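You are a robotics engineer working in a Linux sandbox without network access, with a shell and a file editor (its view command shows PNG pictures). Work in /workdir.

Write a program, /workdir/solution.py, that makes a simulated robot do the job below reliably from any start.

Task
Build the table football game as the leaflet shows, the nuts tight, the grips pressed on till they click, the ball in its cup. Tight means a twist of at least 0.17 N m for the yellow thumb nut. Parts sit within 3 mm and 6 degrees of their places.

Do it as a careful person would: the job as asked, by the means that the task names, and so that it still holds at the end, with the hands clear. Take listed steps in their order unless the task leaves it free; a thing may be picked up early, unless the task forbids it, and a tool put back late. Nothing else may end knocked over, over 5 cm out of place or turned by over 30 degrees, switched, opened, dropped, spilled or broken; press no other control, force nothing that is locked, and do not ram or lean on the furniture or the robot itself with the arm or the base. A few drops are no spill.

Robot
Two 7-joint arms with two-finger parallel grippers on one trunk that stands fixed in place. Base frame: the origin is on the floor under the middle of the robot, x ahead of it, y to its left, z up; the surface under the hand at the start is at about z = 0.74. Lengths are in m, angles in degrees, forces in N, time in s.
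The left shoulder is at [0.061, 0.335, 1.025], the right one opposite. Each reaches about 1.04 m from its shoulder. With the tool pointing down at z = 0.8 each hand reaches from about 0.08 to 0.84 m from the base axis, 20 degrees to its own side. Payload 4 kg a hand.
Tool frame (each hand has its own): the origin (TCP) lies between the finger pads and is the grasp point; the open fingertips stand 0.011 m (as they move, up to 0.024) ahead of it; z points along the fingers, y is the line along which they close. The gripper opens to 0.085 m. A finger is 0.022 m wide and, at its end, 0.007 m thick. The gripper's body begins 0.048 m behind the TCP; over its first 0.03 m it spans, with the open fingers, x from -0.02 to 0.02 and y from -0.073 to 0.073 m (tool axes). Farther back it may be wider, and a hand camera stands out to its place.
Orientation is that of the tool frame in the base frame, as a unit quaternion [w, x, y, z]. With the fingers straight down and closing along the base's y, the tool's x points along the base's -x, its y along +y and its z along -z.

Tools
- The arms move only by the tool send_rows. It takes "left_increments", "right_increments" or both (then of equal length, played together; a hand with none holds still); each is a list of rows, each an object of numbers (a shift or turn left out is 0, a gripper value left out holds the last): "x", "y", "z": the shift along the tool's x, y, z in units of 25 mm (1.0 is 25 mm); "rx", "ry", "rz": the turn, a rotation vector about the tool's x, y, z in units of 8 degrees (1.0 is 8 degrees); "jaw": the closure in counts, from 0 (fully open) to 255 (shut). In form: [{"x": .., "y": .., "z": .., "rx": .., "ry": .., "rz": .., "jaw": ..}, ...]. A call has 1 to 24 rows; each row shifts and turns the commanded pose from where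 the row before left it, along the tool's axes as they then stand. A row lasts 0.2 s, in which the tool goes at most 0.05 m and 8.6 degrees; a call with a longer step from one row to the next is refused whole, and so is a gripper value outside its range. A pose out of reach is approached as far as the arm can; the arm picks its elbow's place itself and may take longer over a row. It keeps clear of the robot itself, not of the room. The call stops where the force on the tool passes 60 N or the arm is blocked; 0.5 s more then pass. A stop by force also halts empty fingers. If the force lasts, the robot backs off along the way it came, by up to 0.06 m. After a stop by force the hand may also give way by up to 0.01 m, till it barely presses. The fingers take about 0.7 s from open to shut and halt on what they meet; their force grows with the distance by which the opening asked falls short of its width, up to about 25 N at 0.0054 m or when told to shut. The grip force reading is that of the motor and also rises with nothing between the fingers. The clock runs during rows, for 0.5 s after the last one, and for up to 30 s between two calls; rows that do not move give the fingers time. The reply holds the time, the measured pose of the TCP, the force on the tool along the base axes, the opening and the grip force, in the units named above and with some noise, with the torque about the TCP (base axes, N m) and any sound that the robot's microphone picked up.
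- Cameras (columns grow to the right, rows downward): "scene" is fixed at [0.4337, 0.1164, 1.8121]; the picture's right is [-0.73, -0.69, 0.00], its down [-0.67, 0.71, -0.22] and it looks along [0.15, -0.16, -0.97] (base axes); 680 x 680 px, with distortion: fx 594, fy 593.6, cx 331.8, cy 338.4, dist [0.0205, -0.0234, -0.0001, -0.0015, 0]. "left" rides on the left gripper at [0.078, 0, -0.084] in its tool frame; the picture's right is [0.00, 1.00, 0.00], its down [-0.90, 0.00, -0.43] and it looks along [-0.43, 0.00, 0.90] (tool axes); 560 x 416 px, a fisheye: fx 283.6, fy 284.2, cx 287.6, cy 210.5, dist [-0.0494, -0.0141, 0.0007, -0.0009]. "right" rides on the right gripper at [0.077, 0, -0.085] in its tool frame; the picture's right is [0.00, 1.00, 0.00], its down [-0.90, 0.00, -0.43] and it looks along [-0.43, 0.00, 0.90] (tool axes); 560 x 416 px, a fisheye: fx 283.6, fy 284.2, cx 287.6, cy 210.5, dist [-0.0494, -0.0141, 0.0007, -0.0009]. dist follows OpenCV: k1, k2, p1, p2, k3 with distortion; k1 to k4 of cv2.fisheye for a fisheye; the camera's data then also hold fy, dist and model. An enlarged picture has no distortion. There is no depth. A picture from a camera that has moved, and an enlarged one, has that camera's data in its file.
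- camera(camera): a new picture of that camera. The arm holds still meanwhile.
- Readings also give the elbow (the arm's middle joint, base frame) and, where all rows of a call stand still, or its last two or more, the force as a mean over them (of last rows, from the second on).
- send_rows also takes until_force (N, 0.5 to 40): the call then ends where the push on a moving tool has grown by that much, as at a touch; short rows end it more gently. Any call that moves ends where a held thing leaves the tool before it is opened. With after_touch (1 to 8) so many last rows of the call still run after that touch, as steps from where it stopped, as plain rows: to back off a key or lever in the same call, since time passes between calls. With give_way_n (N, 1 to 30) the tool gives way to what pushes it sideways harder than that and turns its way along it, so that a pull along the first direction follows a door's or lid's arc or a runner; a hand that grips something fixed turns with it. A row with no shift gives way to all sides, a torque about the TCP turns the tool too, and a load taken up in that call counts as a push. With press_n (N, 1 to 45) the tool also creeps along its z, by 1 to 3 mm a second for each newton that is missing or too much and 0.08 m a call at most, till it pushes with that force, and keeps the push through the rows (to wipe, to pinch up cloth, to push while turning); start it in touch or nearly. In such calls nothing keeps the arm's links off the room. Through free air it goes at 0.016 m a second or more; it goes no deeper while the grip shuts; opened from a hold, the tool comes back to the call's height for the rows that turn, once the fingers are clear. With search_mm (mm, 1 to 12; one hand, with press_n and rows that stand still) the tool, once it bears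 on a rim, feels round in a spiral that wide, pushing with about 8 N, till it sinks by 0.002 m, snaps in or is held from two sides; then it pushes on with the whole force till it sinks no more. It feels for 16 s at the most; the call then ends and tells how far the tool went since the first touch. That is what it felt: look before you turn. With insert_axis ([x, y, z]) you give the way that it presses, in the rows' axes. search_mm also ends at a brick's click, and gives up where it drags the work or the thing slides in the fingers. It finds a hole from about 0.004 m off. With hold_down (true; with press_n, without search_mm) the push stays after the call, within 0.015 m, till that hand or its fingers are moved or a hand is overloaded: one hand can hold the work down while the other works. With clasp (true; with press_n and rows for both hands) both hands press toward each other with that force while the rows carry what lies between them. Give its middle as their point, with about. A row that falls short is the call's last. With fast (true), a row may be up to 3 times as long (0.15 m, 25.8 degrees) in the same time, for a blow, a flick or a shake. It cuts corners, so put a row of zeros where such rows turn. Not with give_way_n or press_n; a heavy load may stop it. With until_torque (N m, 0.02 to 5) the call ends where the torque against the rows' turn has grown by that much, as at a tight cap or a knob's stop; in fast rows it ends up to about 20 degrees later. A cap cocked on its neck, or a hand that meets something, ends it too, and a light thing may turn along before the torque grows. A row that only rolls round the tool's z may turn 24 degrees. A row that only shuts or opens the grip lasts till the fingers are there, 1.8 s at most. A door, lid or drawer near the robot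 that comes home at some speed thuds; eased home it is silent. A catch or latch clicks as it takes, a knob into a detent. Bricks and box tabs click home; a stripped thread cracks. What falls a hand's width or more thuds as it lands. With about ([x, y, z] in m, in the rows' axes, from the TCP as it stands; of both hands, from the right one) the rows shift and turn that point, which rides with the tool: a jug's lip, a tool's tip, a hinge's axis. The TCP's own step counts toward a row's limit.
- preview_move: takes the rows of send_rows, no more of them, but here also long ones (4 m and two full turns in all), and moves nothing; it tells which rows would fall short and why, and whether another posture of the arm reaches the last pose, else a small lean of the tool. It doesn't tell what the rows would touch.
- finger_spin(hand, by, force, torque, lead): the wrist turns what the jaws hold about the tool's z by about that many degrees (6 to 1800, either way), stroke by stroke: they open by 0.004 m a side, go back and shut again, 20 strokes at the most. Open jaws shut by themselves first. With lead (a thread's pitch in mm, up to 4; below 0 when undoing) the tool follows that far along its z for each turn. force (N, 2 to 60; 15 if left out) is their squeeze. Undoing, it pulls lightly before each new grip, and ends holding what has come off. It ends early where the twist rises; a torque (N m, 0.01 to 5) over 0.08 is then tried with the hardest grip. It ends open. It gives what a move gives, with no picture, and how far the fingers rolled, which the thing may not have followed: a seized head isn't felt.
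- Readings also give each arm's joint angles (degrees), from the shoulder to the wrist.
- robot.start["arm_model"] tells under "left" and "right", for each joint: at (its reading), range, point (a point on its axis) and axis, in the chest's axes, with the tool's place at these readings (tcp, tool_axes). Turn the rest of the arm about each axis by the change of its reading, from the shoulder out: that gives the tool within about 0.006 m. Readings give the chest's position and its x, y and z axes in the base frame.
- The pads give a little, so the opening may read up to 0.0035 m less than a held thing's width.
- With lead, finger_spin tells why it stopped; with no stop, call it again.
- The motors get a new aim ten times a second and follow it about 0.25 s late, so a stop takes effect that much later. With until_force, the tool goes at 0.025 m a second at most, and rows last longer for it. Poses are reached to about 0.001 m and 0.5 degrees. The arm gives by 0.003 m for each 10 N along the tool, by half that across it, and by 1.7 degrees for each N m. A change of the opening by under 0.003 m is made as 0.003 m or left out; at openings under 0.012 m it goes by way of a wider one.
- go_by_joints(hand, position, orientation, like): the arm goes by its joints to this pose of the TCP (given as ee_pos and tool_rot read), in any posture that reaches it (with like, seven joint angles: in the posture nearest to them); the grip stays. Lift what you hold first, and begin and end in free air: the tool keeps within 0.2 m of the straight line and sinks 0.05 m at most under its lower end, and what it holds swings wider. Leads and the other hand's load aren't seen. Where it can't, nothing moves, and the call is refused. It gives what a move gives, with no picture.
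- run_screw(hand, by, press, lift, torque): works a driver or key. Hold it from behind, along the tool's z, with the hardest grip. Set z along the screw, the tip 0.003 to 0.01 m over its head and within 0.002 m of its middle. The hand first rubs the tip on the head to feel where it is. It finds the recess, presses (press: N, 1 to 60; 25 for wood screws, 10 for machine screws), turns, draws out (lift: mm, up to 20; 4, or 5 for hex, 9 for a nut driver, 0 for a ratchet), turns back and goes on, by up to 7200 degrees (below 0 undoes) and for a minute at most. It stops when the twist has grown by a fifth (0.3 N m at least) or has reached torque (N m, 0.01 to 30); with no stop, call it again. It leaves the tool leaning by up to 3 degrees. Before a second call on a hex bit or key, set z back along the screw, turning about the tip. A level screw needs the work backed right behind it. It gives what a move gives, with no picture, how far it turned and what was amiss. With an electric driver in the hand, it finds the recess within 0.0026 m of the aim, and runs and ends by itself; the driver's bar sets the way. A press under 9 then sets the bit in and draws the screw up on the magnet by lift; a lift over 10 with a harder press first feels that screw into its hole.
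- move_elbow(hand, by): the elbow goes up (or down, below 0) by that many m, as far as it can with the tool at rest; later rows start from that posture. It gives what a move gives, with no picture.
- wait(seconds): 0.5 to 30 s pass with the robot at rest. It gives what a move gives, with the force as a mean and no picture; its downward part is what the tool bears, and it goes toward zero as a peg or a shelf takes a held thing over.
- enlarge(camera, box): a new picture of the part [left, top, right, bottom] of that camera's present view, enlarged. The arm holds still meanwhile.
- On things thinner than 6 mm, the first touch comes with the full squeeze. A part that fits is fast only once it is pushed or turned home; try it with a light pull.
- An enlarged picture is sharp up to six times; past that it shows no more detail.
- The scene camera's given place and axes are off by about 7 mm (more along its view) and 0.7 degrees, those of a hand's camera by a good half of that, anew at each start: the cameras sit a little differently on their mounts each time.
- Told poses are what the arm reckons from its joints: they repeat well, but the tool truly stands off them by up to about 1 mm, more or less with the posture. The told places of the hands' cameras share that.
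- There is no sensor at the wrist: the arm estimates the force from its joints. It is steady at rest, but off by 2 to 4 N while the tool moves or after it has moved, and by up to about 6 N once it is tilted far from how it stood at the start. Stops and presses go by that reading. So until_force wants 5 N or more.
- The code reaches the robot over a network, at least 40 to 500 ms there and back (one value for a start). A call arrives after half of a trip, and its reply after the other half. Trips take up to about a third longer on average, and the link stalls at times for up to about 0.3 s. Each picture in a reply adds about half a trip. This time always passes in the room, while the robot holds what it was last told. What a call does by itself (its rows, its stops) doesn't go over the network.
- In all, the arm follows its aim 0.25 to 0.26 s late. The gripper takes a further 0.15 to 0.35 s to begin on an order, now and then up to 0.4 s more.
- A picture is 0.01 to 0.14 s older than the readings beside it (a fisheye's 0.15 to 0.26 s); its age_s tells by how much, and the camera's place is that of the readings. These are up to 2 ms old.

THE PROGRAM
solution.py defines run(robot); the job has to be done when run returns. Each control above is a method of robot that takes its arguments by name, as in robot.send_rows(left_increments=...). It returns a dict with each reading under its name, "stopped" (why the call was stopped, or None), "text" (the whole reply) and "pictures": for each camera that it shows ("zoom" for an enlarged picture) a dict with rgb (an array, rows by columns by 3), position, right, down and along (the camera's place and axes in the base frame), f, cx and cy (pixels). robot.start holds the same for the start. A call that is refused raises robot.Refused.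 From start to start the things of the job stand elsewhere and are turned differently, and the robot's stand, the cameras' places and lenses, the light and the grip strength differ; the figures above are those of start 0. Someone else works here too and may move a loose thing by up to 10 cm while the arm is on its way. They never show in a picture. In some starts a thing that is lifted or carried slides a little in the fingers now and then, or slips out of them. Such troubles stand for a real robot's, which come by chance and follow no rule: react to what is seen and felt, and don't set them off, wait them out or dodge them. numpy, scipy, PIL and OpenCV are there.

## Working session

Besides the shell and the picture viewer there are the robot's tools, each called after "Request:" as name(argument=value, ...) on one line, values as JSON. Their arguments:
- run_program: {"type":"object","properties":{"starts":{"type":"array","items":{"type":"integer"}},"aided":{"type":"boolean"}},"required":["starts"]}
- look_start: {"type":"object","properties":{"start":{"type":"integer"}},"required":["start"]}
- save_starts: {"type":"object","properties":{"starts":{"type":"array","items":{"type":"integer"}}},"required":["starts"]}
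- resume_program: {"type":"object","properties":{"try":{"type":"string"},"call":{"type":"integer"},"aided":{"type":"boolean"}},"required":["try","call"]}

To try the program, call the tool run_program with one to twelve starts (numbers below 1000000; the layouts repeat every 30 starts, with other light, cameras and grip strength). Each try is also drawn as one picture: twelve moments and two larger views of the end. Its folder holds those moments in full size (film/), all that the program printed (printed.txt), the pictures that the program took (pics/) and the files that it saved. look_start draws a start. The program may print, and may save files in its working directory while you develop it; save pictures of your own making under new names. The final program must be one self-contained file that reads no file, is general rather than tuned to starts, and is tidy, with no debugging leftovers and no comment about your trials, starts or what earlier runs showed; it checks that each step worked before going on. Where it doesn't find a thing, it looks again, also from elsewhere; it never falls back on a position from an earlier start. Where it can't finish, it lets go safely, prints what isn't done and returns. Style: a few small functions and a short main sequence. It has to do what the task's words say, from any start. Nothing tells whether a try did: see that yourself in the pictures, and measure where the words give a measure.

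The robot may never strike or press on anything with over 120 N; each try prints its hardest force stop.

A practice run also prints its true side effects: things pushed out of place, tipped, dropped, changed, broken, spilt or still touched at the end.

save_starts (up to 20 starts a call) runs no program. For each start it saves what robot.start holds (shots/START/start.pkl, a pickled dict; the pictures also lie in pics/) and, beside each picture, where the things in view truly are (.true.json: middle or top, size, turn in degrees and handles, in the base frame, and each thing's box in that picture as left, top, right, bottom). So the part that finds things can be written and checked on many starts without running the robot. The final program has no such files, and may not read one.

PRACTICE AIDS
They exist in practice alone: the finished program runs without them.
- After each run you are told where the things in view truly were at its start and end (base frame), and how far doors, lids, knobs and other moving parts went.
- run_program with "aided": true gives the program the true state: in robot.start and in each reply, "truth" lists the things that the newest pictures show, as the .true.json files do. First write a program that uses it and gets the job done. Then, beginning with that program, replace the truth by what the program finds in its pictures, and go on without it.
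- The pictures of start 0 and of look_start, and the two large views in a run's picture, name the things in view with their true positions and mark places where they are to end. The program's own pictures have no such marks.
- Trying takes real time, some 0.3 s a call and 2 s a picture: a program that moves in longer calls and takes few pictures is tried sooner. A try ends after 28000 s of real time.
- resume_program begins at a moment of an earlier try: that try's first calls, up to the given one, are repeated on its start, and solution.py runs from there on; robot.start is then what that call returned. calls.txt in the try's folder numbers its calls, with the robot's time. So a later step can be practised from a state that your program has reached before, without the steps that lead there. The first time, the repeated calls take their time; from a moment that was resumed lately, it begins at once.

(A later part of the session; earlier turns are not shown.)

View /workdir/runs/043_start216/film.png

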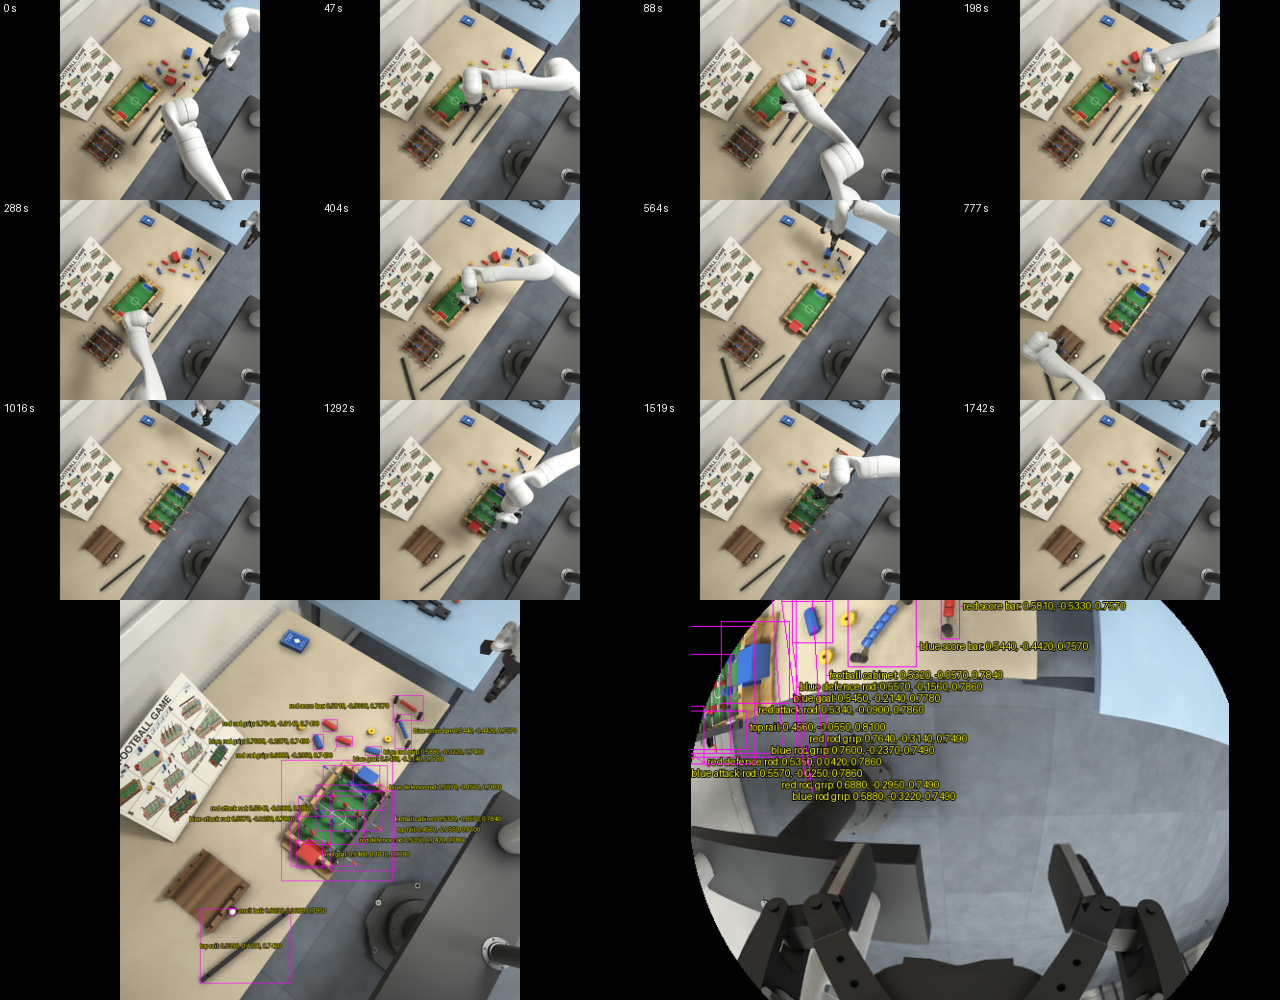

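View /workdir/runs/043_start217/film.png

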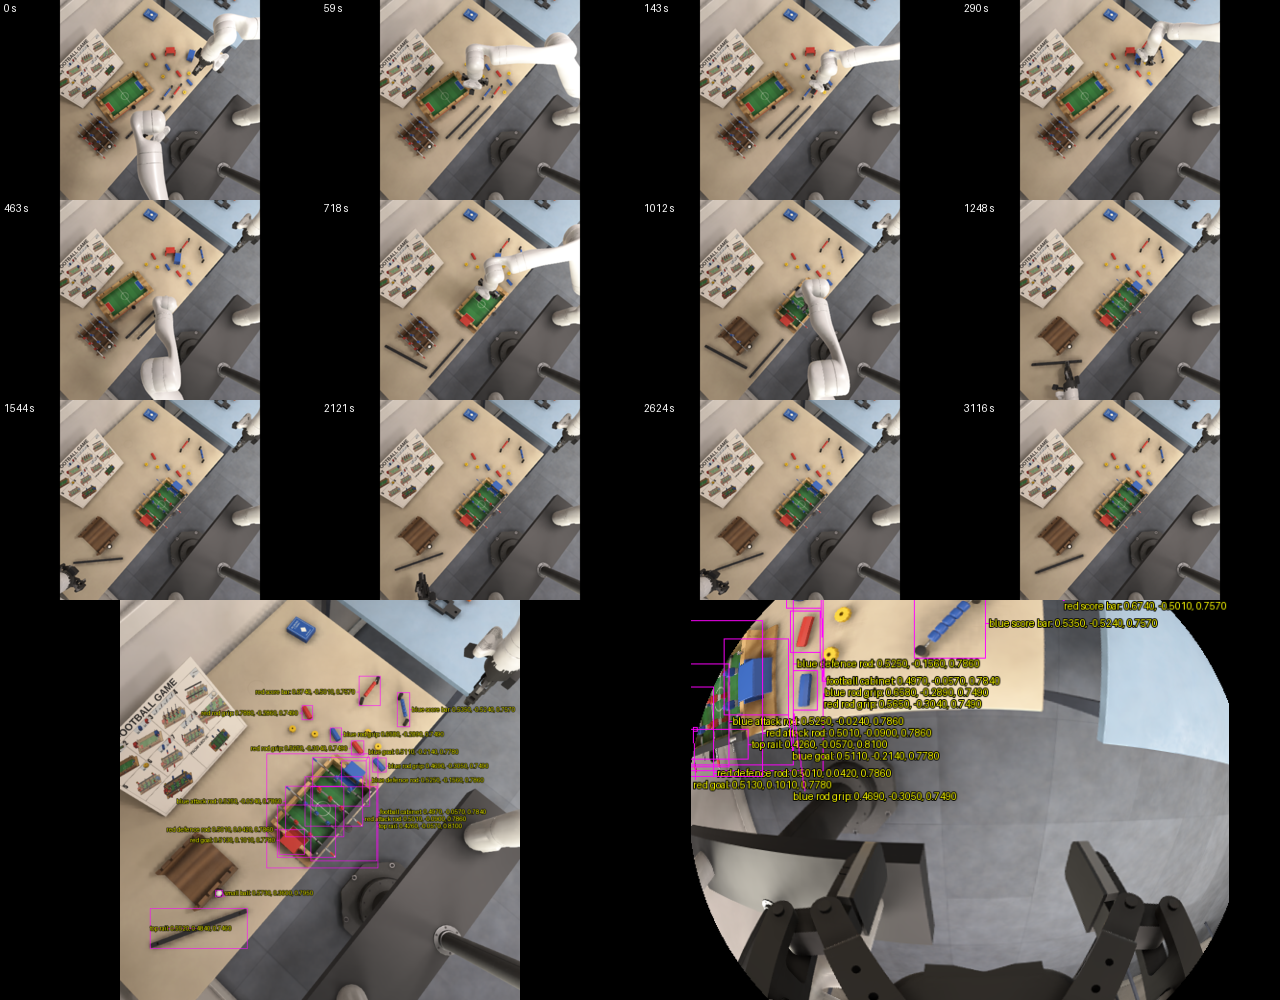

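```bash
cd /workdir/dev && wc -l *.py | tail -40; cat build.sh final.sh; cat dbg.py x4.py w.py
```

```text
    10 q14.py
     8 q15.py
    21 q16.py
    21 q17.py
    18 q18.py
     3 q19.py
    17 q2.py
    11 q20.py
    12 q21.py
    11 q22.py
    29 q3.py
    25 q4.py
    84 q5.py
    20 q6.py
    11 q7.py
     9 q8.py
    21 q9.py
    33 rect.py
    15 sh.py
    56 sim.py
    26 sim2.py
    38 sim3.py
    21 st.py
    18 t0.py
    18 t1.py
     9 t2.py
    11 v.py
    10 w.py
    11 x1.py
     6 x10.py
     6 x2.py
     8 x3.py
     8 x4.py
    25 x5.py
     8 x6.py
     7 x7.py
    11 x8.py
    14 x9.py
    20 z_run.py
  6845 total
#!/bin/bash
cd /workdir/dev && cat a_base.py b_vision.py c_models.py d_find.py e_shop.py f_steps.py "$@" > ../solution.py && python3 -m py_compile ../solution.py
#!/bin/bash
cd /workdir/dev && cat a_base.py b_vision.py c_models.py d_find.py e_shop.py f_steps.py z_run.py | grep -vE '^\s*(log\(|show\(|save\(|strict\(|log_)' > ../solution.py && python3 -m py_compile ../solution.py && python3 -m pyflakes ../solution.py 2>/dev/null; wc -l ../solution.py


import pickle, time, os
_LOG = open('log.txt', 'w')
_T = {'robot': None, 'n': 0, 't': 0}
def _fmt(v):
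    if isinstance(v, np.ndarray) and v.shape == (4, 4):
        s = np.linalg.norm(slant(v))
        return '[%.1f %.1f %.1f y%.1f%s]' % (*(v[:3, 3] * 1000), heading(v), ' s%.1f' % s if s > 0.05 else '')
    if isinstance(v, (float, np.floating)): return '%.4g' % v
    if isinstance(v, np.ndarray): return str(np.round(v, 2))
    if isinstance(v, tuple): return '(' + ','.join(map(_fmt, v)) + ')'
    return str(v)
def log(*a):
    print('#%d t%.0f' % (_T['n'], _T['t']), *map(_fmt, a), file=_LOG, flush=True)
def show(a, tag='', cond=True):
    if not cond: return
    r = a.reply
    extra = [l[:400] for l in r['text'].split('\n') if not l.startswith(('left_', 'right_', 'time_s', 'chest', 'left joints', 'right joints', 'stopped'))]
    log(tag, a.side[0], a.pose, 'off', ((a.pose[:3, 3] - a.aim[:3, 3]) * 1000).round(1), 'F', a.force, 'T', r[a.side + '_torque'], 'o', a.opening, r[a.side + '_grasp_force'], 'J', a.joints.round().astype(int), r['stopped'] and r['stopped'][:200], *extra)
class Spy:
    def __init__(self, robot, first=0):
        self.r = robot; self.start = robot.start; self.Refused = robot.Refused; _T['n'] = first
        if not first: _T['start'] = dict(robot.start, pictures={k: dict(v, rgb=None) for k, v in robot.start['pictures'].items()})
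    def __getattr__(self, name):
        f = getattr(self.r, name)
        def call(**k):
            _T['n'] += 1
            r = f(**k)
            _T['t'] = r.get('time_s', _T['t'])
            if name == 'finger_spin' and not _T.get('keys'): _T['keys'] = 1; log('KEYS', [k for k in r if not k.startswith(('left', 'right'))])
            if 'truth' in r: _T['truth'] = r['truth']
            t = r.get('text', '')
            if r.get('stopped') and 'as was asked' not in r['stopped'] and 'torque asked' not in r['stopped'] and 'it sank' not in r['stopped']: log('STOPPED', r['stopped'][:250])
            for l in t.split('\n'):
                if l.lower().startswith(('sound', 'heard', 'microphone')): log('SOUND', l[:150])
            return r
        return call
_look = look
def look(arm, at=None, margin=25):
    before = arm.pose; v = _look(arm, at, margin)
    print(_T['n'], arm.side[0], int(arm.load is not None), _fmt((inv(before) @ arm.pose)[:3, 3] * 1000), _fmt(rotvec(inv(before) @ arm.pose)), _fmt(arm.pose), file=open('drift.txt', 'a'))
    os.makedirs('v', exist_ok=True)
    q = View.__new__(View); q.__dict__ = dict(v.__dict__); q.rgb = (np.clip(v.rgb / 1.6, 0, 1) * 255).astype('u1')
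    pickle.dump(dict(q.__dict__, tool=arm.pose, side=arm.side), open('v/%d.pkl' % _T['n'], 'wb'))
    return v
def save(shop, name):
    ps = [shop.cabinet, shop.rack] + shop.parts
    d = dict(start=_T['start'], n=_T['n'], top=shop.top, backdrop=shop.backdrop.astype('f2'), retries=shop.retries,
             parts=[(p.pose, p.seat, p.last, p.berth) for p in ps],
             arms={s: {k: v for k, v in a.__dict__.items() if k not in ('robot', 'reply', 'load', 'lens')} for s, a in shop.arms.items()})
    pickle.dump(d, open('state_%s.pkl' % name, 'wb')); log('STATE', name)
def restore(robot, path):
    d = pickle.load(open('/workdir/runs/' + path, 'rb'))
    spy = Spy(robot, d['n']); spy.start = _T['start'] = d['start']
    shop = Shop(spy)
    shop.top, shop.backdrop, shop.retries = d['top'], d['backdrop'].astype('f4'), d['retries']
    for p, q in zip([shop.cabinet, shop.rack] + shop.parts, d['parts']):
        p.pose, p.seat, p.last, p.berth = q
        if p.seat is not None: shop.cabinet.shape = shop.cabinet.shape + placed(p.shape, p.seat)
    shop.stock()
    for s, a in shop.arms.items():
        a.__dict__.update(d['arms'][s]); a.take(robot.start); a.aim = a.pose
    return shop
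_fit = fit
def fit(views, solids, guess, freedom, around=(), search=0.006, mount_freedom=None):
    out = _fit(views, solids, guess, freedom, around, search, mount_freedom)
    if len(views) == 1 or _T.get('all'):
        v = views[-1]; im = np.clip(v.rgb * 190, 0, 255).astype('u1')[:, :, ::-1].copy()
        P, n, c = v.outline(placed(solids, out[0]), around)
        if len(P):
            m, f = v.edges(P, n, c, 3)
            for u, mm_, ff in zip(v.project(P), m, f):
                cv2.circle(im, tuple(np.round(u * 8).astype(int)), 5, (255, 255, 0) if ff and abs(mm_) < 1.5 else (255, 0, 255), -1, shift=3)
        os.makedirs('f', exist_ok=True); k = 0
        while os.path.exists('f/%d_%d.jpg' % (_T['n'], k)): k += 1
        cv2.imwrite('f/%d_%d.jpg' % (_T['n'], k), im, [1, 92])
    return out
np.set_printoptions(suppress=True, precision=2, linewidth=200)
def strict(t):
    _T['troubles'] = _T.get('troubles', 0) + 1
    if _T['troubles'] > MAXT: raise SystemExit(0)
MAXT = 6
def true_hold(arm):
    tr = _T.get('truth')
    if not tr: return ''
    tr = tr['things'] if isinstance(tr, dict) else tr
    p = arm.pose @ arm.held
    pts = np.vstack([c for _, c in placed(arm.load.shape, p)]); mid = (pts.min(0) + pts.max(0)) / 2
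    c = [t for t in tr if arm.load.kind in t['name'] and 'centre' in t]
    if not c: return 'no truth'
    t = min(c, key=lambda t: np.linalg.norm(np.array(t['centre']) - mid))
    return 'TRUE %s %s' % (_fmt(1000 * (np.array(t['centre']) - mid) @ arm.pose[:3, :3]), {k: v for k, v in t.items() if k not in ('name', 'centre', 'box', 'size', 'handles', 'foot_top_z')})
MAXT=9
def run(robot):
    shop=Shop(Spy(robot))
    for i,p in enumerate(shop.parts):
        if not persist(shop,p): return
        save(shop,str(i))
    for a in shop.arms.values(): park(a)
    log('DONE')
# w.py RUN cols size N... : montage of saved views (N) or fit overlays (N_k)
import sys,pickle,cv2,numpy as np
run=sys.argv[1];cols=int(sys.argv[2]);S=int(sys.argv[3]);ims=[]
for n in sys.argv[4:]:
    r=run
    if '/' in n: r,n=n.split('/')
    im=cv2.imread(f'/workdir/runs/{r}/f/{n}.jpg') if '_' in n else np.clip((pickle.load(open(f'/workdir/runs/{r}/v/{n}.pkl','rb'))['rgb'][:,:,::-1]/255*1.3)**0.8*255,0,255).astype('u1')
    im=cv2.resize(im,(S,S),interpolation=cv2.INTER_AREA);cv2.putText(im,n,(4,16),0,0.5,(255,0,255),1);ims.append(im)
while len(ims)%cols: ims.append(ims[0]*0)
cv2.imwrite('/workdir/dev/v.png',np.vstack([np.hstack(ims[i:i+cols]) for i in range(0,len(ims),cols)]))
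[ctx3] grip slides on freely, force only in last 1.5mm, snap between 9 and 25 N; arms soft (0.55 mm/N) -> push both hands by position. search_mm tilts tool 9deg: avoid for grips. nut total roll ~2170deg. full run ~20 min real. log/show calls must stay on own lines (stripped mechanically).
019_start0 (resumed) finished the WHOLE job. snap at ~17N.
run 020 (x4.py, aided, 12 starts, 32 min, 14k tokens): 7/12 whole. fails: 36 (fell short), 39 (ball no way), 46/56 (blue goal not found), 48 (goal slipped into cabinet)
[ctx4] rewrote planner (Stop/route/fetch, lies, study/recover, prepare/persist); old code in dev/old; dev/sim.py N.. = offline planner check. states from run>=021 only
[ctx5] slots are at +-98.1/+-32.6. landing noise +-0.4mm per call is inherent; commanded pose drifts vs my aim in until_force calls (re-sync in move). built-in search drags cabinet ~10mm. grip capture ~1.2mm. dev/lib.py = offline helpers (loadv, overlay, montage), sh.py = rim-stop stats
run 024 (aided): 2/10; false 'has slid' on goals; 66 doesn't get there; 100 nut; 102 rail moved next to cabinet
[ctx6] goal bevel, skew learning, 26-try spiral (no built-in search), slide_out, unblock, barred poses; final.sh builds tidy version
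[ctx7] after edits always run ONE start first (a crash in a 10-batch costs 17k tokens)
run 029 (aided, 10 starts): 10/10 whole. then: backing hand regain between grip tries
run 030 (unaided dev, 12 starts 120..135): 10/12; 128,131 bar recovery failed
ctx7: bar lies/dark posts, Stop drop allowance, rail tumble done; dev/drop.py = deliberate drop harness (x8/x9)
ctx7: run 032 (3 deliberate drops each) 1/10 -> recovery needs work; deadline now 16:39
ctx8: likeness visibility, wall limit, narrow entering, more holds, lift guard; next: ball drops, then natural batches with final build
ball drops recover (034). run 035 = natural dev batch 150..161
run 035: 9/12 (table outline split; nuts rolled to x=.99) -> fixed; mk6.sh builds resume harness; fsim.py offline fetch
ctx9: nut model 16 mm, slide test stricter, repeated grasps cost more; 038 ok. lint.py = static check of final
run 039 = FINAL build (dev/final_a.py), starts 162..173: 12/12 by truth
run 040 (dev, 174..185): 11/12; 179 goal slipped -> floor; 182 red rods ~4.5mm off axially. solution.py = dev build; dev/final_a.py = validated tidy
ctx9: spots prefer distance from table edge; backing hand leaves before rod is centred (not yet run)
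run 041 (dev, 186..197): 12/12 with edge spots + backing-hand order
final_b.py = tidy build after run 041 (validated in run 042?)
```

```bash
cd /workdir/dev; cat a_base.py; cat c_models.py
```

```text
"""Builds the table football game: goals, rods, rails, thumb nuts, grips, score bars, ball.

Every part is found by fitting its shape to pictures from the hands' cameras. The cabinet is first
pulled to where both hands reach it. Each step is checked by sight, touch or sound; after a mishap
the hands let go, the table is looked over and the step is begun again. Lengths are in m, unless
mm are named, and angles in degrees.
"""
from functools import lru_cache
from itertools import product

import cv2
import numpy as np
from scipy.spatial.transform import Rotation

TABLE, SIDEWAYS = 0.74, 0.69
UP = np.array([0.0, 0.0, 1.0])


class Trouble(Exception):
    """A step has not worked."""


# ---------------------------------------------------------------- poses (4 x 4 matrices)

def shift(x=0.0, y=0.0, z=0.0):
    pose = np.eye(4)
    pose[:3, 3] = x, y, z
    return pose


def turn(x=0.0, y=0.0, z=0.0):
    """The pose of a rotation vector given in degrees."""
    pose = np.eye(4)
    pose[:3, :3] = cv2.Rodrigues(np.radians(np.array([x, y, z], float)))[0]
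    return pose


def inv(pose):
    return np.linalg.inv(pose)


def apply(pose, points):
    return np.asarray(points, float) @ pose[:3, :3].T + pose[:3, 3]


def rotvec(pose):
    return Rotation.from_matrix(pose[:3, :3]).as_rotvec(degrees=True)


def wrap(angle, period=360.0):
    return (angle + period / 2) % period - period / 2


def slant(pose):
    """The rotation vector that takes the pose's z axis off the vertical."""
    axis = pose[:3, 2] * np.sign(pose[2, 2])
    across = np.cross(UP, axis)
    return across * np.degrees(np.arccos(min(1.0, axis[2]))) / max(np.linalg.norm(across), 1e-9)


def heading(pose):
    """Where the pose's x axis points once it is set upright."""
    upright = turn(*-slant(pose)) @ pose
    return np.degrees(np.arctan2(upright[1, 0], upright[0, 0]))


def steepness(tool):
    """How far the fingers are from pointing straight down."""
    return np.degrees(np.arccos(np.clip(-tool[2, 2], -1, 1)))


def downward(point, yaw=0.0, lean=0.0):
    """A tool pose with the fingers down, the camera toward yaw, the wrist leaning that way."""
    return shift(*point) @ turn(z=yaw) @ turn(y=lean) @ turn(x=180)


def gap(a, b):
    return np.linalg.norm(a[:3, 3] - b[:3, 3]), np.linalg.norm(rotvec(inv(a) @ b))


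# ---------------------------------------------------------------- arms

class Arm:
    def __init__(self, robot, side):
        self.robot, self.side = robot, side
        self.sign = 1 if side == "left" else -1
        model, start = robot.start["arm_model"][side], robot.start
        chest = shift(*start["chest position"])
        chest[:3, :3] = np.transpose(start["chest axes"])
        self.points = apply(chest, model["point"])
        self.axes = np.array(model["axis"]) @ chest[:3, :3].T
        self.zero, self.limits = np.array(model["at"]), np.array(model["range"])
        self.shoulder = self.points[1]
        self.load, self.held, self.source, self.sounds = None, None, None, ""
        self.take(start)
        self.home = self.aim = self.pose
        self.lens = start["pictures"][side]
        self.camera = inv(self.pose) @ camera_pose(self.lens)
        self.balance, self.mount, self.fitness = np.ones(3), np.eye(4), 0.5
        self.skews, self.barred = [np.zeros(3)], []

    def take(self, reply):
        self.reply = reply
        self.sounds += "".join(line for line in reply.get("text", "").splitlines() if line.startswith("heard"))
        w, x, y, z = reply[self.side + "_tool_rot"]
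        self.pose = shift(*reply[self.side + "_ee_pos"])
        self.pose[:3, :3] = Rotation.from_quat([x, y, z, w]).as_matrix()
        self.joints = np.array(reply[self.side + "_joint angles"])
        self.force = np.array(reply[self.side + "_force"])
        self.opening = reply[self.side + "_opening"]
        return reply

    def forward(self, joints):
        """The tool's pose at these joint angles, and its Jacobian."""
        chain, points, axes = np.eye(4), [], []
        for point, axis, angle in zip(self.points, self.axes, joints - self.zero):
            points.append(apply(chain, point))
            axes.append(chain[:3, :3] @ axis)
            link = turn(*axis * angle)
            link[:3, 3] = point - link[:3, :3] @ point
            chain = chain @ link
        pose = chain @ self.home
        return pose, np.vstack([np.cross(axes, pose[:3, 3] - points).T, np.transpose(axes)])

    def posture(self, pose, bend=22.0, margin=8.0):
        """Joint angles that reach the pose with the elbow up and a little out and the wrist off the room's walls, or None."""
        wrist = apply(pose, [0, 0, -0.31]) - self.shoulder
        if not 0.3 < np.linalg.norm(wrist) < 0.735 or abs(wrist[1] + self.shoulder[1]) > SIDEWAYS:
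            return None
        bearing = np.degrees(np.arctan2(wrist[1], wrist[0]))
        roll = self.sign * wrap(bearing - heading(pose))
        joints = np.array([-self.sign * bearing - 10, 45, -20, 65, 15, 75, roll])
        free = [0, 1, 3, 4, 5, 6]
        for _ in range(30):
            now, jacobian = self.forward(joints)
            error = np.r_[pose[:3, 3] - now[:3, 3], np.radians(rotvec(pose @ inv(now)))]
            if np.abs(error).max() < 2e-4:
                joints = wrap(joints)
                inside = (joints > self.limits[:, 0] + margin) & (joints < self.limits[:, 1] - margin)
                return joints if inside.all() and joints[3] > bend else None
            step = np.degrees(np.linalg.lstsq(jacobian[:, free], error, rcond=1e-3)[0])
            joints[free] += step * min(1, 20 / np.abs(step).max())
        return None

    def rows(self, target, step, swing=8.0):
        """Rows along a straight line, turning the way round that the wrist allows; a long load is kept level."""
        start = self.aim
        spin = wrap(heading(target) - heading(start))
        if abs(spin) > 45 and (joints := self.posture(target, 0, 0)) is not None:
            wanted = -self.sign * (joints - self.joints)[[0, 6]].sum()
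            spin = wanted + wrap(spin - wanted)
        level = bool(self.load and radius(self.load.shape) > 0.1)
        first, final = (slant(turn(z=-level * heading(pose)) @ pose) for pose in (start, target))
        way, lean = target[:3, 3] - start[:3, 3], final - first
        count = int(max(1, np.ceil(np.linalg.norm(way) / step), np.ceil((abs(spin) + np.linalg.norm(lean)) / swing)))
        rows, last = [], start
        for part in np.arange(1, count + 1) / count:
            yaw, tilt = turn(z=heading(start) + spin * part), turn(*first + lean * part)
            pose = (yaw @ tilt if level else tilt @ yaw) @ turn(x=180)
            pose[:3, 3] = start[:3, 3] + way * part
            change, last = inv(last) @ pose, pose
            values = np.r_[change[:3, 3] / 0.025, rotvec(change) / 8]
            rows.append(dict(zip(("x", "y", "z", "rx", "ry", "rz"), values.tolist())))
        return rows

    def send(self, rows, **options):
        reply = self.take(self.robot.send_rows(**{self.side + "_increments": rows}, **options))
        if self.load and (self.opening < 0.002 or "left the tool" in (reply["stopped"] or "")):
            part, self.load, self.aim = self.load, None, self.pose
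            part.last = self.pose @ self.held
            raise Trouble(f"the {part.name} slipped out of the fingers")
        return reply

    def move(self, *targets, step=0.045, **options):
        """Go through the poses in straight lines; tells whether the last was reached."""
        rows = []
        for target in targets:
            rows += self.rows(target, min(step, 0.025) if self.load else step)
            self.aim = target
        rows += [] if options else [{}] * 3
        for first in range(0, len(rows), 24):
            if self.send(rows[first:first + 24], **options)["stopped"]:
                break
        if not self.reply["stopped"] and not self.arrived():
            self.send([{}] * 8)
        arrived = self.arrived() and not self.reply["stopped"]
        self.aim = shift(*0.5 * (self.pose - self.aim)[:3, 3]) @ self.aim if arrived else self.pose
        return arrived

    def arrived(self):
        distance, angle = gap(self.pose, self.aim)
        return distance < 0.005 and angle < 2.5

    def swing(self, target):
        """Go by the joints, into the usual posture; tells whether the robot did."""
        x, y, z, w = Rotation.from_matrix(target[:3, :3]).as_quat()
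        try:
            self.take(self.robot.go_by_joints(hand=self.side, position=target[:3, 3].tolist(),
                                              orientation=[w, x, y, z], like=self.posture(target, 0, 0).tolist()))
        except self.robot.Refused:
            return False
        self.aim = self.pose if self.reply["stopped"] else target
        return not self.reply["stopped"]

    def trim(self, target):
        """Take out what is left between the tool and a pose that it has nearly reached."""
        for _ in range(2):
            distance, angle = gap(self.pose, target)
            if distance > 0.0008 or angle > 0.4:
                self.aim = self.pose
                self.move(target)

    def regain(self, reply):
        """Go back to the aim after giving way to the other hand, whose reply tells how far."""
        target = self.aim
        self.take(reply)
        self.aim = self.pose
        self.move(target)

    def push(self, way):
        """Shift the aim, however far the tool follows it."""
        target = shift(*way) @ self.aim
        self.send(self.rows(target, 0.002) + [{}])
        self.aim = self.pose if self.reply["stopped"] else target

    def jaws(self, opening):
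        """Open or shut to so many mm."""
        self.send([{"jaw": int(np.clip(round((85.3 - opening) / 0.334), 0, 255))}])

    def check(self, done, what):
        if not done:
            raise Trouble(f"{what} ({(self.reply['stopped'] or 'the hand fell short').split(';')[0]})")


# ---------------------------------------------------------------- the parts (convex solids, in mm)

def mm(x=0.0, y=0.0, z=0.0, yaw=0.0):
    return shift(x / 1000, y / 1000, z / 1000) @ turn(z=yaw)


def box(colour, x, y, z):
    return colour, np.array([[a, b, c] for a in x for b in y for c in z]) / 1000


def plate(colour, x, y, z):
    """A box with its edges eased."""
    corners = box(colour, x, y, z)[1]
    inward = 0.0007 * np.sign(corners.mean(0) - corners)
    return colour, np.vstack([corners + inward * (1 - axis) for axis in np.eye(3)])


def lathe(colour, profile, at=(0, 0, 0), axis=2, sides=20):
    """A round solid from pairs of (place along the axis, radius)."""
    angles = (np.arange(sides) + 0.5) * 2 * np.pi / sides
    rings = [np.c_[radius * np.cos(angles), radius * np.sin(angles), np.full(sides, place)]
             for place, radius in profile]
    return colour, (np.roll(np.vstack(rings), axis - 2, axis=1) + at) / 1000


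def cabinet_shape():
    """x points to the blue goal, the cup hangs on the -y side."""
    solids = [box("wood", (-181, 181), (-92, 92), (0, 11.9)), box("green", (-140, 140), (-80, 80), (12,)),
              lathe("white", [(12.01, 25.9)], sides=32), lathe("green", [(12.02, 23.6)], sides=32),
              box("white", (-1.1, 1.1), (-80, 80), (12.03,)), lathe("dark", [(42, 13.5), (54, 13.5)], (0, -108, 0))]
    for side, colour in ((-1, "red"), (1, "blue")):
        solids += [box("white", (side * 109, side * 140), (-37.3, 37.3), (12.01,)),
                   box(colour, (side * 111.4, side * 138.4), (-35, 35), (12.02,)),
                   box("wood", (-152, 152), (side * 80, side * 92), (12, 64))]
        for half in (-1, 1):
            solids += [box("wood", (side * 140, side * 152), (half * 31.5, half * 92), (12, 64)),
                       lathe("hidden", [(64, 3), (88, 3)], (side * 130, half * 86, 0), sides=8),
                       lathe("hidden", [(64, 3), (76, 3)], (side * 146, half * 52, 0), sides=8)]
    return solids


def goal_shape(colour):
    """The mouth is at -x."""
    solids = [plate(colour, x, (-30.5, 30.5), z) for x, z in (((-21, 21), (49, 52)), ((-21, -18), (42, 52)), ((18, 21), (0, 52)))]
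    for side in (-1, 1):
        solids += [plate(colour, x, (side * 27.5, side * y), (0, 52))
                   for x, y in (((-21, 21), 30.5), ((-21, -18), 37), ((-4.7, -1.7), 37))]
    return solids


def rod_shape(colour, men):
    """The coloured tip is at +x."""
    solids = [lathe("dark", [(side * 58, 6), (side * 62, 6)], axis=0, sides=12) for side in (-1, 1)]
    solids += [lathe("hidden", [(-112, 3), (117, 3)], axis=0, sides=12), lathe(colour, [(117, 3.1), (132.5, 3.1)], axis=0, sides=12)]
    for x in men:
        solids += [lathe(colour, [(5, 3.5), (9, 4.9), (13, 4.9), (16, 2.5)], (x, 0, 0), sides=10),
                   box(colour, (x - 7.25, x + 7.25), (-5, 5), (-12, 5)), box("white", (x - 6, x + 6), (-4, 4), (-23, -12)),
                   box(colour, (x - 4, x + 4), (-3.5, 3.5), (-35, -23)), box(colour, (x - 5.5, x + 5.5), (-4, 4), (-43, -35))]
    return solids


def rack_shape():
    return [box("brown", (-88, 88), (-87, 87), (0, 8)), box("brown", (-88, -78), (-87, 87), (8, 58)),
            box("brown", (78, 88), (-87, 87), (8, 58)), lathe("dark", [(42, 13.3), (54, 13.3)], (-102, 0, 0))]


def rail_shape():
    return [box("dark", (-152, 152), (-7, 7), (-6, 6))]


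def nut_shape():
    return [lathe("yellow", [(0, 7.5), (4, 7.5)]), lathe("yellow", [(4, 11), (5, 12), (15, 12), (16, 11)])]


def grip_shape(colour):
    """The bore is at -x, the closed and chamfered end at +x."""
    return [lathe(colour, [(-25, 10), (21, 10), (25, 8)], axis=0, sides=8)]


def bar_shape(colour):
    solids = [lathe(colour, [(-6.3, 5), (-4.3, 7), (4.3, 7), (6.3, 5)], (13.5 * bead, 0, 27), 0, 12) for bead in range(-2, 3)]
    return solids + [lathe("dark", [(0, 6.9), (35, 6.9)], (x, 0, 0)) for x in (-52, 52)]


def ball_shape():
    return [lathe("bright", [(9.5 * np.sin(a), 9.5 * np.cos(a)) for a in np.radians(np.arange(-80, 81, 16))])]


def fingertip(opening):
    """How far the fingertips stand ahead of the TCP (mm)."""
    return 24.3 - 57.15 * (1 - np.sqrt(1 - (opening / 114.3 - 0.0976) ** 2))


def hand_shape(opening):
    """The gripper in the tool frame; its first two solids are the fingers."""
    tip, face = fingertip(opening), opening / 2
    finger = [(8.5, face, tip), (8.5, face + 7, tip), (11, face, tip - 2.5), (11, face + 8, tip - 2.5),
              (11, face + 13, tip - 14), (11, face + 13, tip - 38), (11, face, tip - 38)]
    link = [(14, face + 13, tip - 28), (14, face + 32, tip - 46), (14, face + 2, tip - 46), (14, face + 2, tip - 36)]
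    knuckle = [(20, face + 32, tip - 46), (20, face + 2, tip - 42), (20, 8, -55), (20, 66 + face / 6, -55)]
    solids = [("hidden", np.array([[half * x, side * y, z] for half in (-1, 1) for x, y, z in corners]) / 1000)
              for corners in (finger, link, knuckle) for side in (-1, 1)]
    return solids + [box("hidden", (-20, 20), (-45, 45), (-78, -48))]


@lru_cache(maxsize=None)
def hand_points(opening):
    """Points spread over the gripper, its camera and the wrist, for finding how near they come to things."""
    parts = np.linspace(0, 1, 7)[:, None, None, None]
    camera, wrist = box("hidden", (40, 100), (-25, 25), (-110, -70)), lathe("hidden", [(-300, 48), (-78, 48)], sides=8)
    solids = hand_shape(opening) + [camera, wrist]
    points = [(parts * corners[:, None] + (1 - parts) * corners).reshape(-1, 3) for _, corners in solids]
    return np.unique(np.round(np.vstack(points), 4), axis=0)


class Grasp:
    """The tool's pose in a part's frame: the fingertips reach depth past the point, the pads are width apart."""

    def __init__(self, point, width, depth, way=0, roll=0, lean=0, flip=0):
        self.width = width
        self.tool = mm(*point, way) @ turn(x=roll) @ turn(y=lean) @ turn(x=180) @ mm(z=depth - fingertip(width), yaw=flip)

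    def spare(self, lie):
        """Keep the fingertips off what the part lies on, if a slightly higher grasp does that."""
        tool = lie @ self.tool
        lift = 0.0017 - apply(tool, corners_of(hand_shape(self.width)[:2]))[:, 2].min()
        if steepness(tool) < STEEPEST and 0 < lift < 0.005:
            self.tool = inv(lie) @ shift(z=lift) @ tool


def pinches(points, width, depth, way=0, rolls=(0,), leans=range(-180, 180, 15)):
    return [Grasp(point, width, depth, way, roll, lean, flip) for point, roll, lean, flip in product(points, rolls, leans, (0, 180))]


class Part:
    """A thing on the table.

    lies: how it can rest on a flat top, the usual way first (turns about x and y); hangs: further
    ways it may be found; twists: turns that leave it looking alike; seats: where it may end, in the
    cabinet's frame; entry: how far it sinks into its seat (mm); berth: its place in the rack; drops:
    from where it falls into a lie that the fingers can't lay it in.
    """

    def __init__(self, name, shape, lies=((0, 0),), hangs=(), twists=(np.eye(4),), grasps=(), seats=(), entry=0, side="right"):
        self.name, self.kind, self.shape, self.side = name, name.split()[-1], shape, side
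        self.lies, self.hangs = ([self.resting(turn(*lie)) for lie in some] for some in (lies, hangs))
        self.twists, self.grasps, self.seats, self.entry = twists, grasps, seats, entry / 1000
        for grasp in grasps:
            for lie in self.lies:
                grasp.spare(lie)
        self.pose, self.last, self.seat, self.berth = None, None, None, None
        self.drops, self.tried = [mm(z=7)], []

    def resting(self, rotation):
        """The pose in which the part stands on the origin, turned so."""
        corners = apply(rotation, corners_of(self.shape))
        return shift(*-(corners.min(0) + corners.max(0))[:2] / 2, -corners[:, 2].min()) @ rotation

    def solids(self):
        return [] if self.pose is None else placed(self.shape, self.pose)

    def lose(self):
        if self.pose is not None:
            self.last, self.pose = self.pose, None


ROD, STEEPEST = 58.5, 62
ENDS = {"red": -1, "blue": 1}
RODS = [("red", "defence", -98.1, -26), ("blue", "attack", -32.6, -66), ("red", "attack", 32.6, 66), ("blue", "defence", 98.1, 26)]


def spins(step, axis="z"):
    return [turn(**{axis: angle}) for angle in range(0, 360, step)]


def goal_part(colour):
    grasps = pinches([(12, 0, 42)], 61, 12, leans=(0,)) + pinches([(-11.5, 0, 42), (-11.5, 0, 26)], 74, 12)
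    grasps += pinches([(14, 0, 43)], 61, 8, leans=range(15, 91, 15)) + pinches([(14, 0, 9)], 61, 8, leans=range(90, 181, 15))
    grasps += pinches([(0, -24, 42), (0, 24, 42)], 42, 12, 90)
    return Part(f"{colour} goal", goal_shape(colour), [(0, 0), (0, 90), (0, -90), (90, 0), (-90, 0), (180, 0)],
                grasps=grasps, seats=[mm(157.5 * ENDS[colour], 0, 12, 90 - 90 * ENDS[colour])], entry=52)


def rod_part(colour, role, x, y):
    men, holds = ((-48, 0, 48), (24, -24, 80, -80)) if role == "attack" else ((-30, 30), (0, 80, -80))
    part = Part(f"{colour} {role} rod", rod_shape(colour, men), [(87, 0), (-87, 0)], [(roll, 0) for roll in (0, -30, 30, -60, 60)],
                grasps=pinches([(hold, 0, 0) for hold in holds], 6, 7, rolls=range(-90, 91, 30), leans=(-15, 0, 15)),
                seats=[mm(x, 0, ROD, 90 * ENDS[colour])], entry=11, side="left")
    part.berth = mm(0, y, 55.5, 90 - 90 * ENDS[colour])
    return part


def rail_part():
    holds = [(-60, 0, 0), (60, 0, 0)]
    part = Part("top rail", rail_shape(), [(0, 0), (90, 0)], twists=[a @ b for a in spins(180, "x") for b in spins(180)],
                grasps=pinches(holds, 14, 4, leans=range(-60, 61, 15)) + pinches(holds, 12, 4, rolls=(90,), leans=(-15, 0, 15)),
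                seats=[mm(0, y, 70) for y in (-86, 86)], entry=24, side="left")
    part.drops = [mm(z=21) @ turn(x=roll) for roll in (-30, 30)]
    return part


def nut_part():
    grasps = pinches([(0, 0, 10)], 24, 5.5) + pinches([(0, 0, 8)], 16, 3, rolls=(90,), leans=(0, 15))
    return Part("thumb nut", nut_shape(), [(0, 0), (0, 90), (180, 0)], twists=spins(30), grasps=grasps,
                seats=[mm(x, y, 76) for x in (-130, 130) for y in (-86, 86)], entry=12)


def grip_part(colour):
    return Part(f"{colour} grip", grip_shape(colour), [(0, 0), (0, 90), (0, -90)], twists=spins(45, "x"),
                grasps=pinches([(4, 0, 0)], 18.5, 6),
                seats=[mm(x, 138 * ENDS[colour], ROD, 90 * ENDS[colour]) for team, _, x, _ in RODS if team == colour])


def score_bar_part(colour):
    grasps = pinches([(0, 0, 27)], 14, 7, rolls=(0, -15, 15, -30, 30, -45, 45, -90, 90, 180), leans=range(-45, 46, 15))
    grasps += pinches([(-22, 0, 27), (22, 0, 27)], 14, 5, rolls=(-45, 45, -90, 90, -135, 135, 180), leans=(-25, 0, 25))
    grasps += pinches([(-52, 0, 17.5), (52, 0, 17.5)], 35, 2, rolls=(-90, 90), leans=(-30, 0, 30))
    grasps += pinches([(-52, 0, 4), (52, 0, 4)], 14, 1.7, 90, leans=(-60, 60))
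    grasps += pinches([(-52, 0, 7), (52, 0, 7)], 14, 1.7, 90, leans=(-135, -120, 120, 135, 180))
    return Part(f"{colour} score bar", bar_shape(colour), [(0, 0), (90, 0), (180, 0)], twists=spins(180), grasps=grasps,
                seats=[mm(146 * ENDS[colour], 0, 64, 90)], entry=12)


def ball_part():
    part = Part("small ball", ball_shape(), twists=spins(10), grasps=[Grasp((0, 0, 0), 19, 1)],
                seats=[mm(0, -108, 55.5)], entry=12, side="left")
    part.berth = mm(-102, 0, 55.5)
    return part


def kit():
    """The game's parts in the order in which the leaflet mounts them."""
    return ([goal_part(colour) for colour in ENDS]
            + [rod_part(*row) for row in RODS]
            + [rail_part() for _ in range(2)]
            + [nut_part() for _ in range(4)]
            + [grip_part(colour) for colour in ENDS for _ in range(2)]
            + [score_bar_part(colour) for colour in ENDS]
            + [ball_part()])
```

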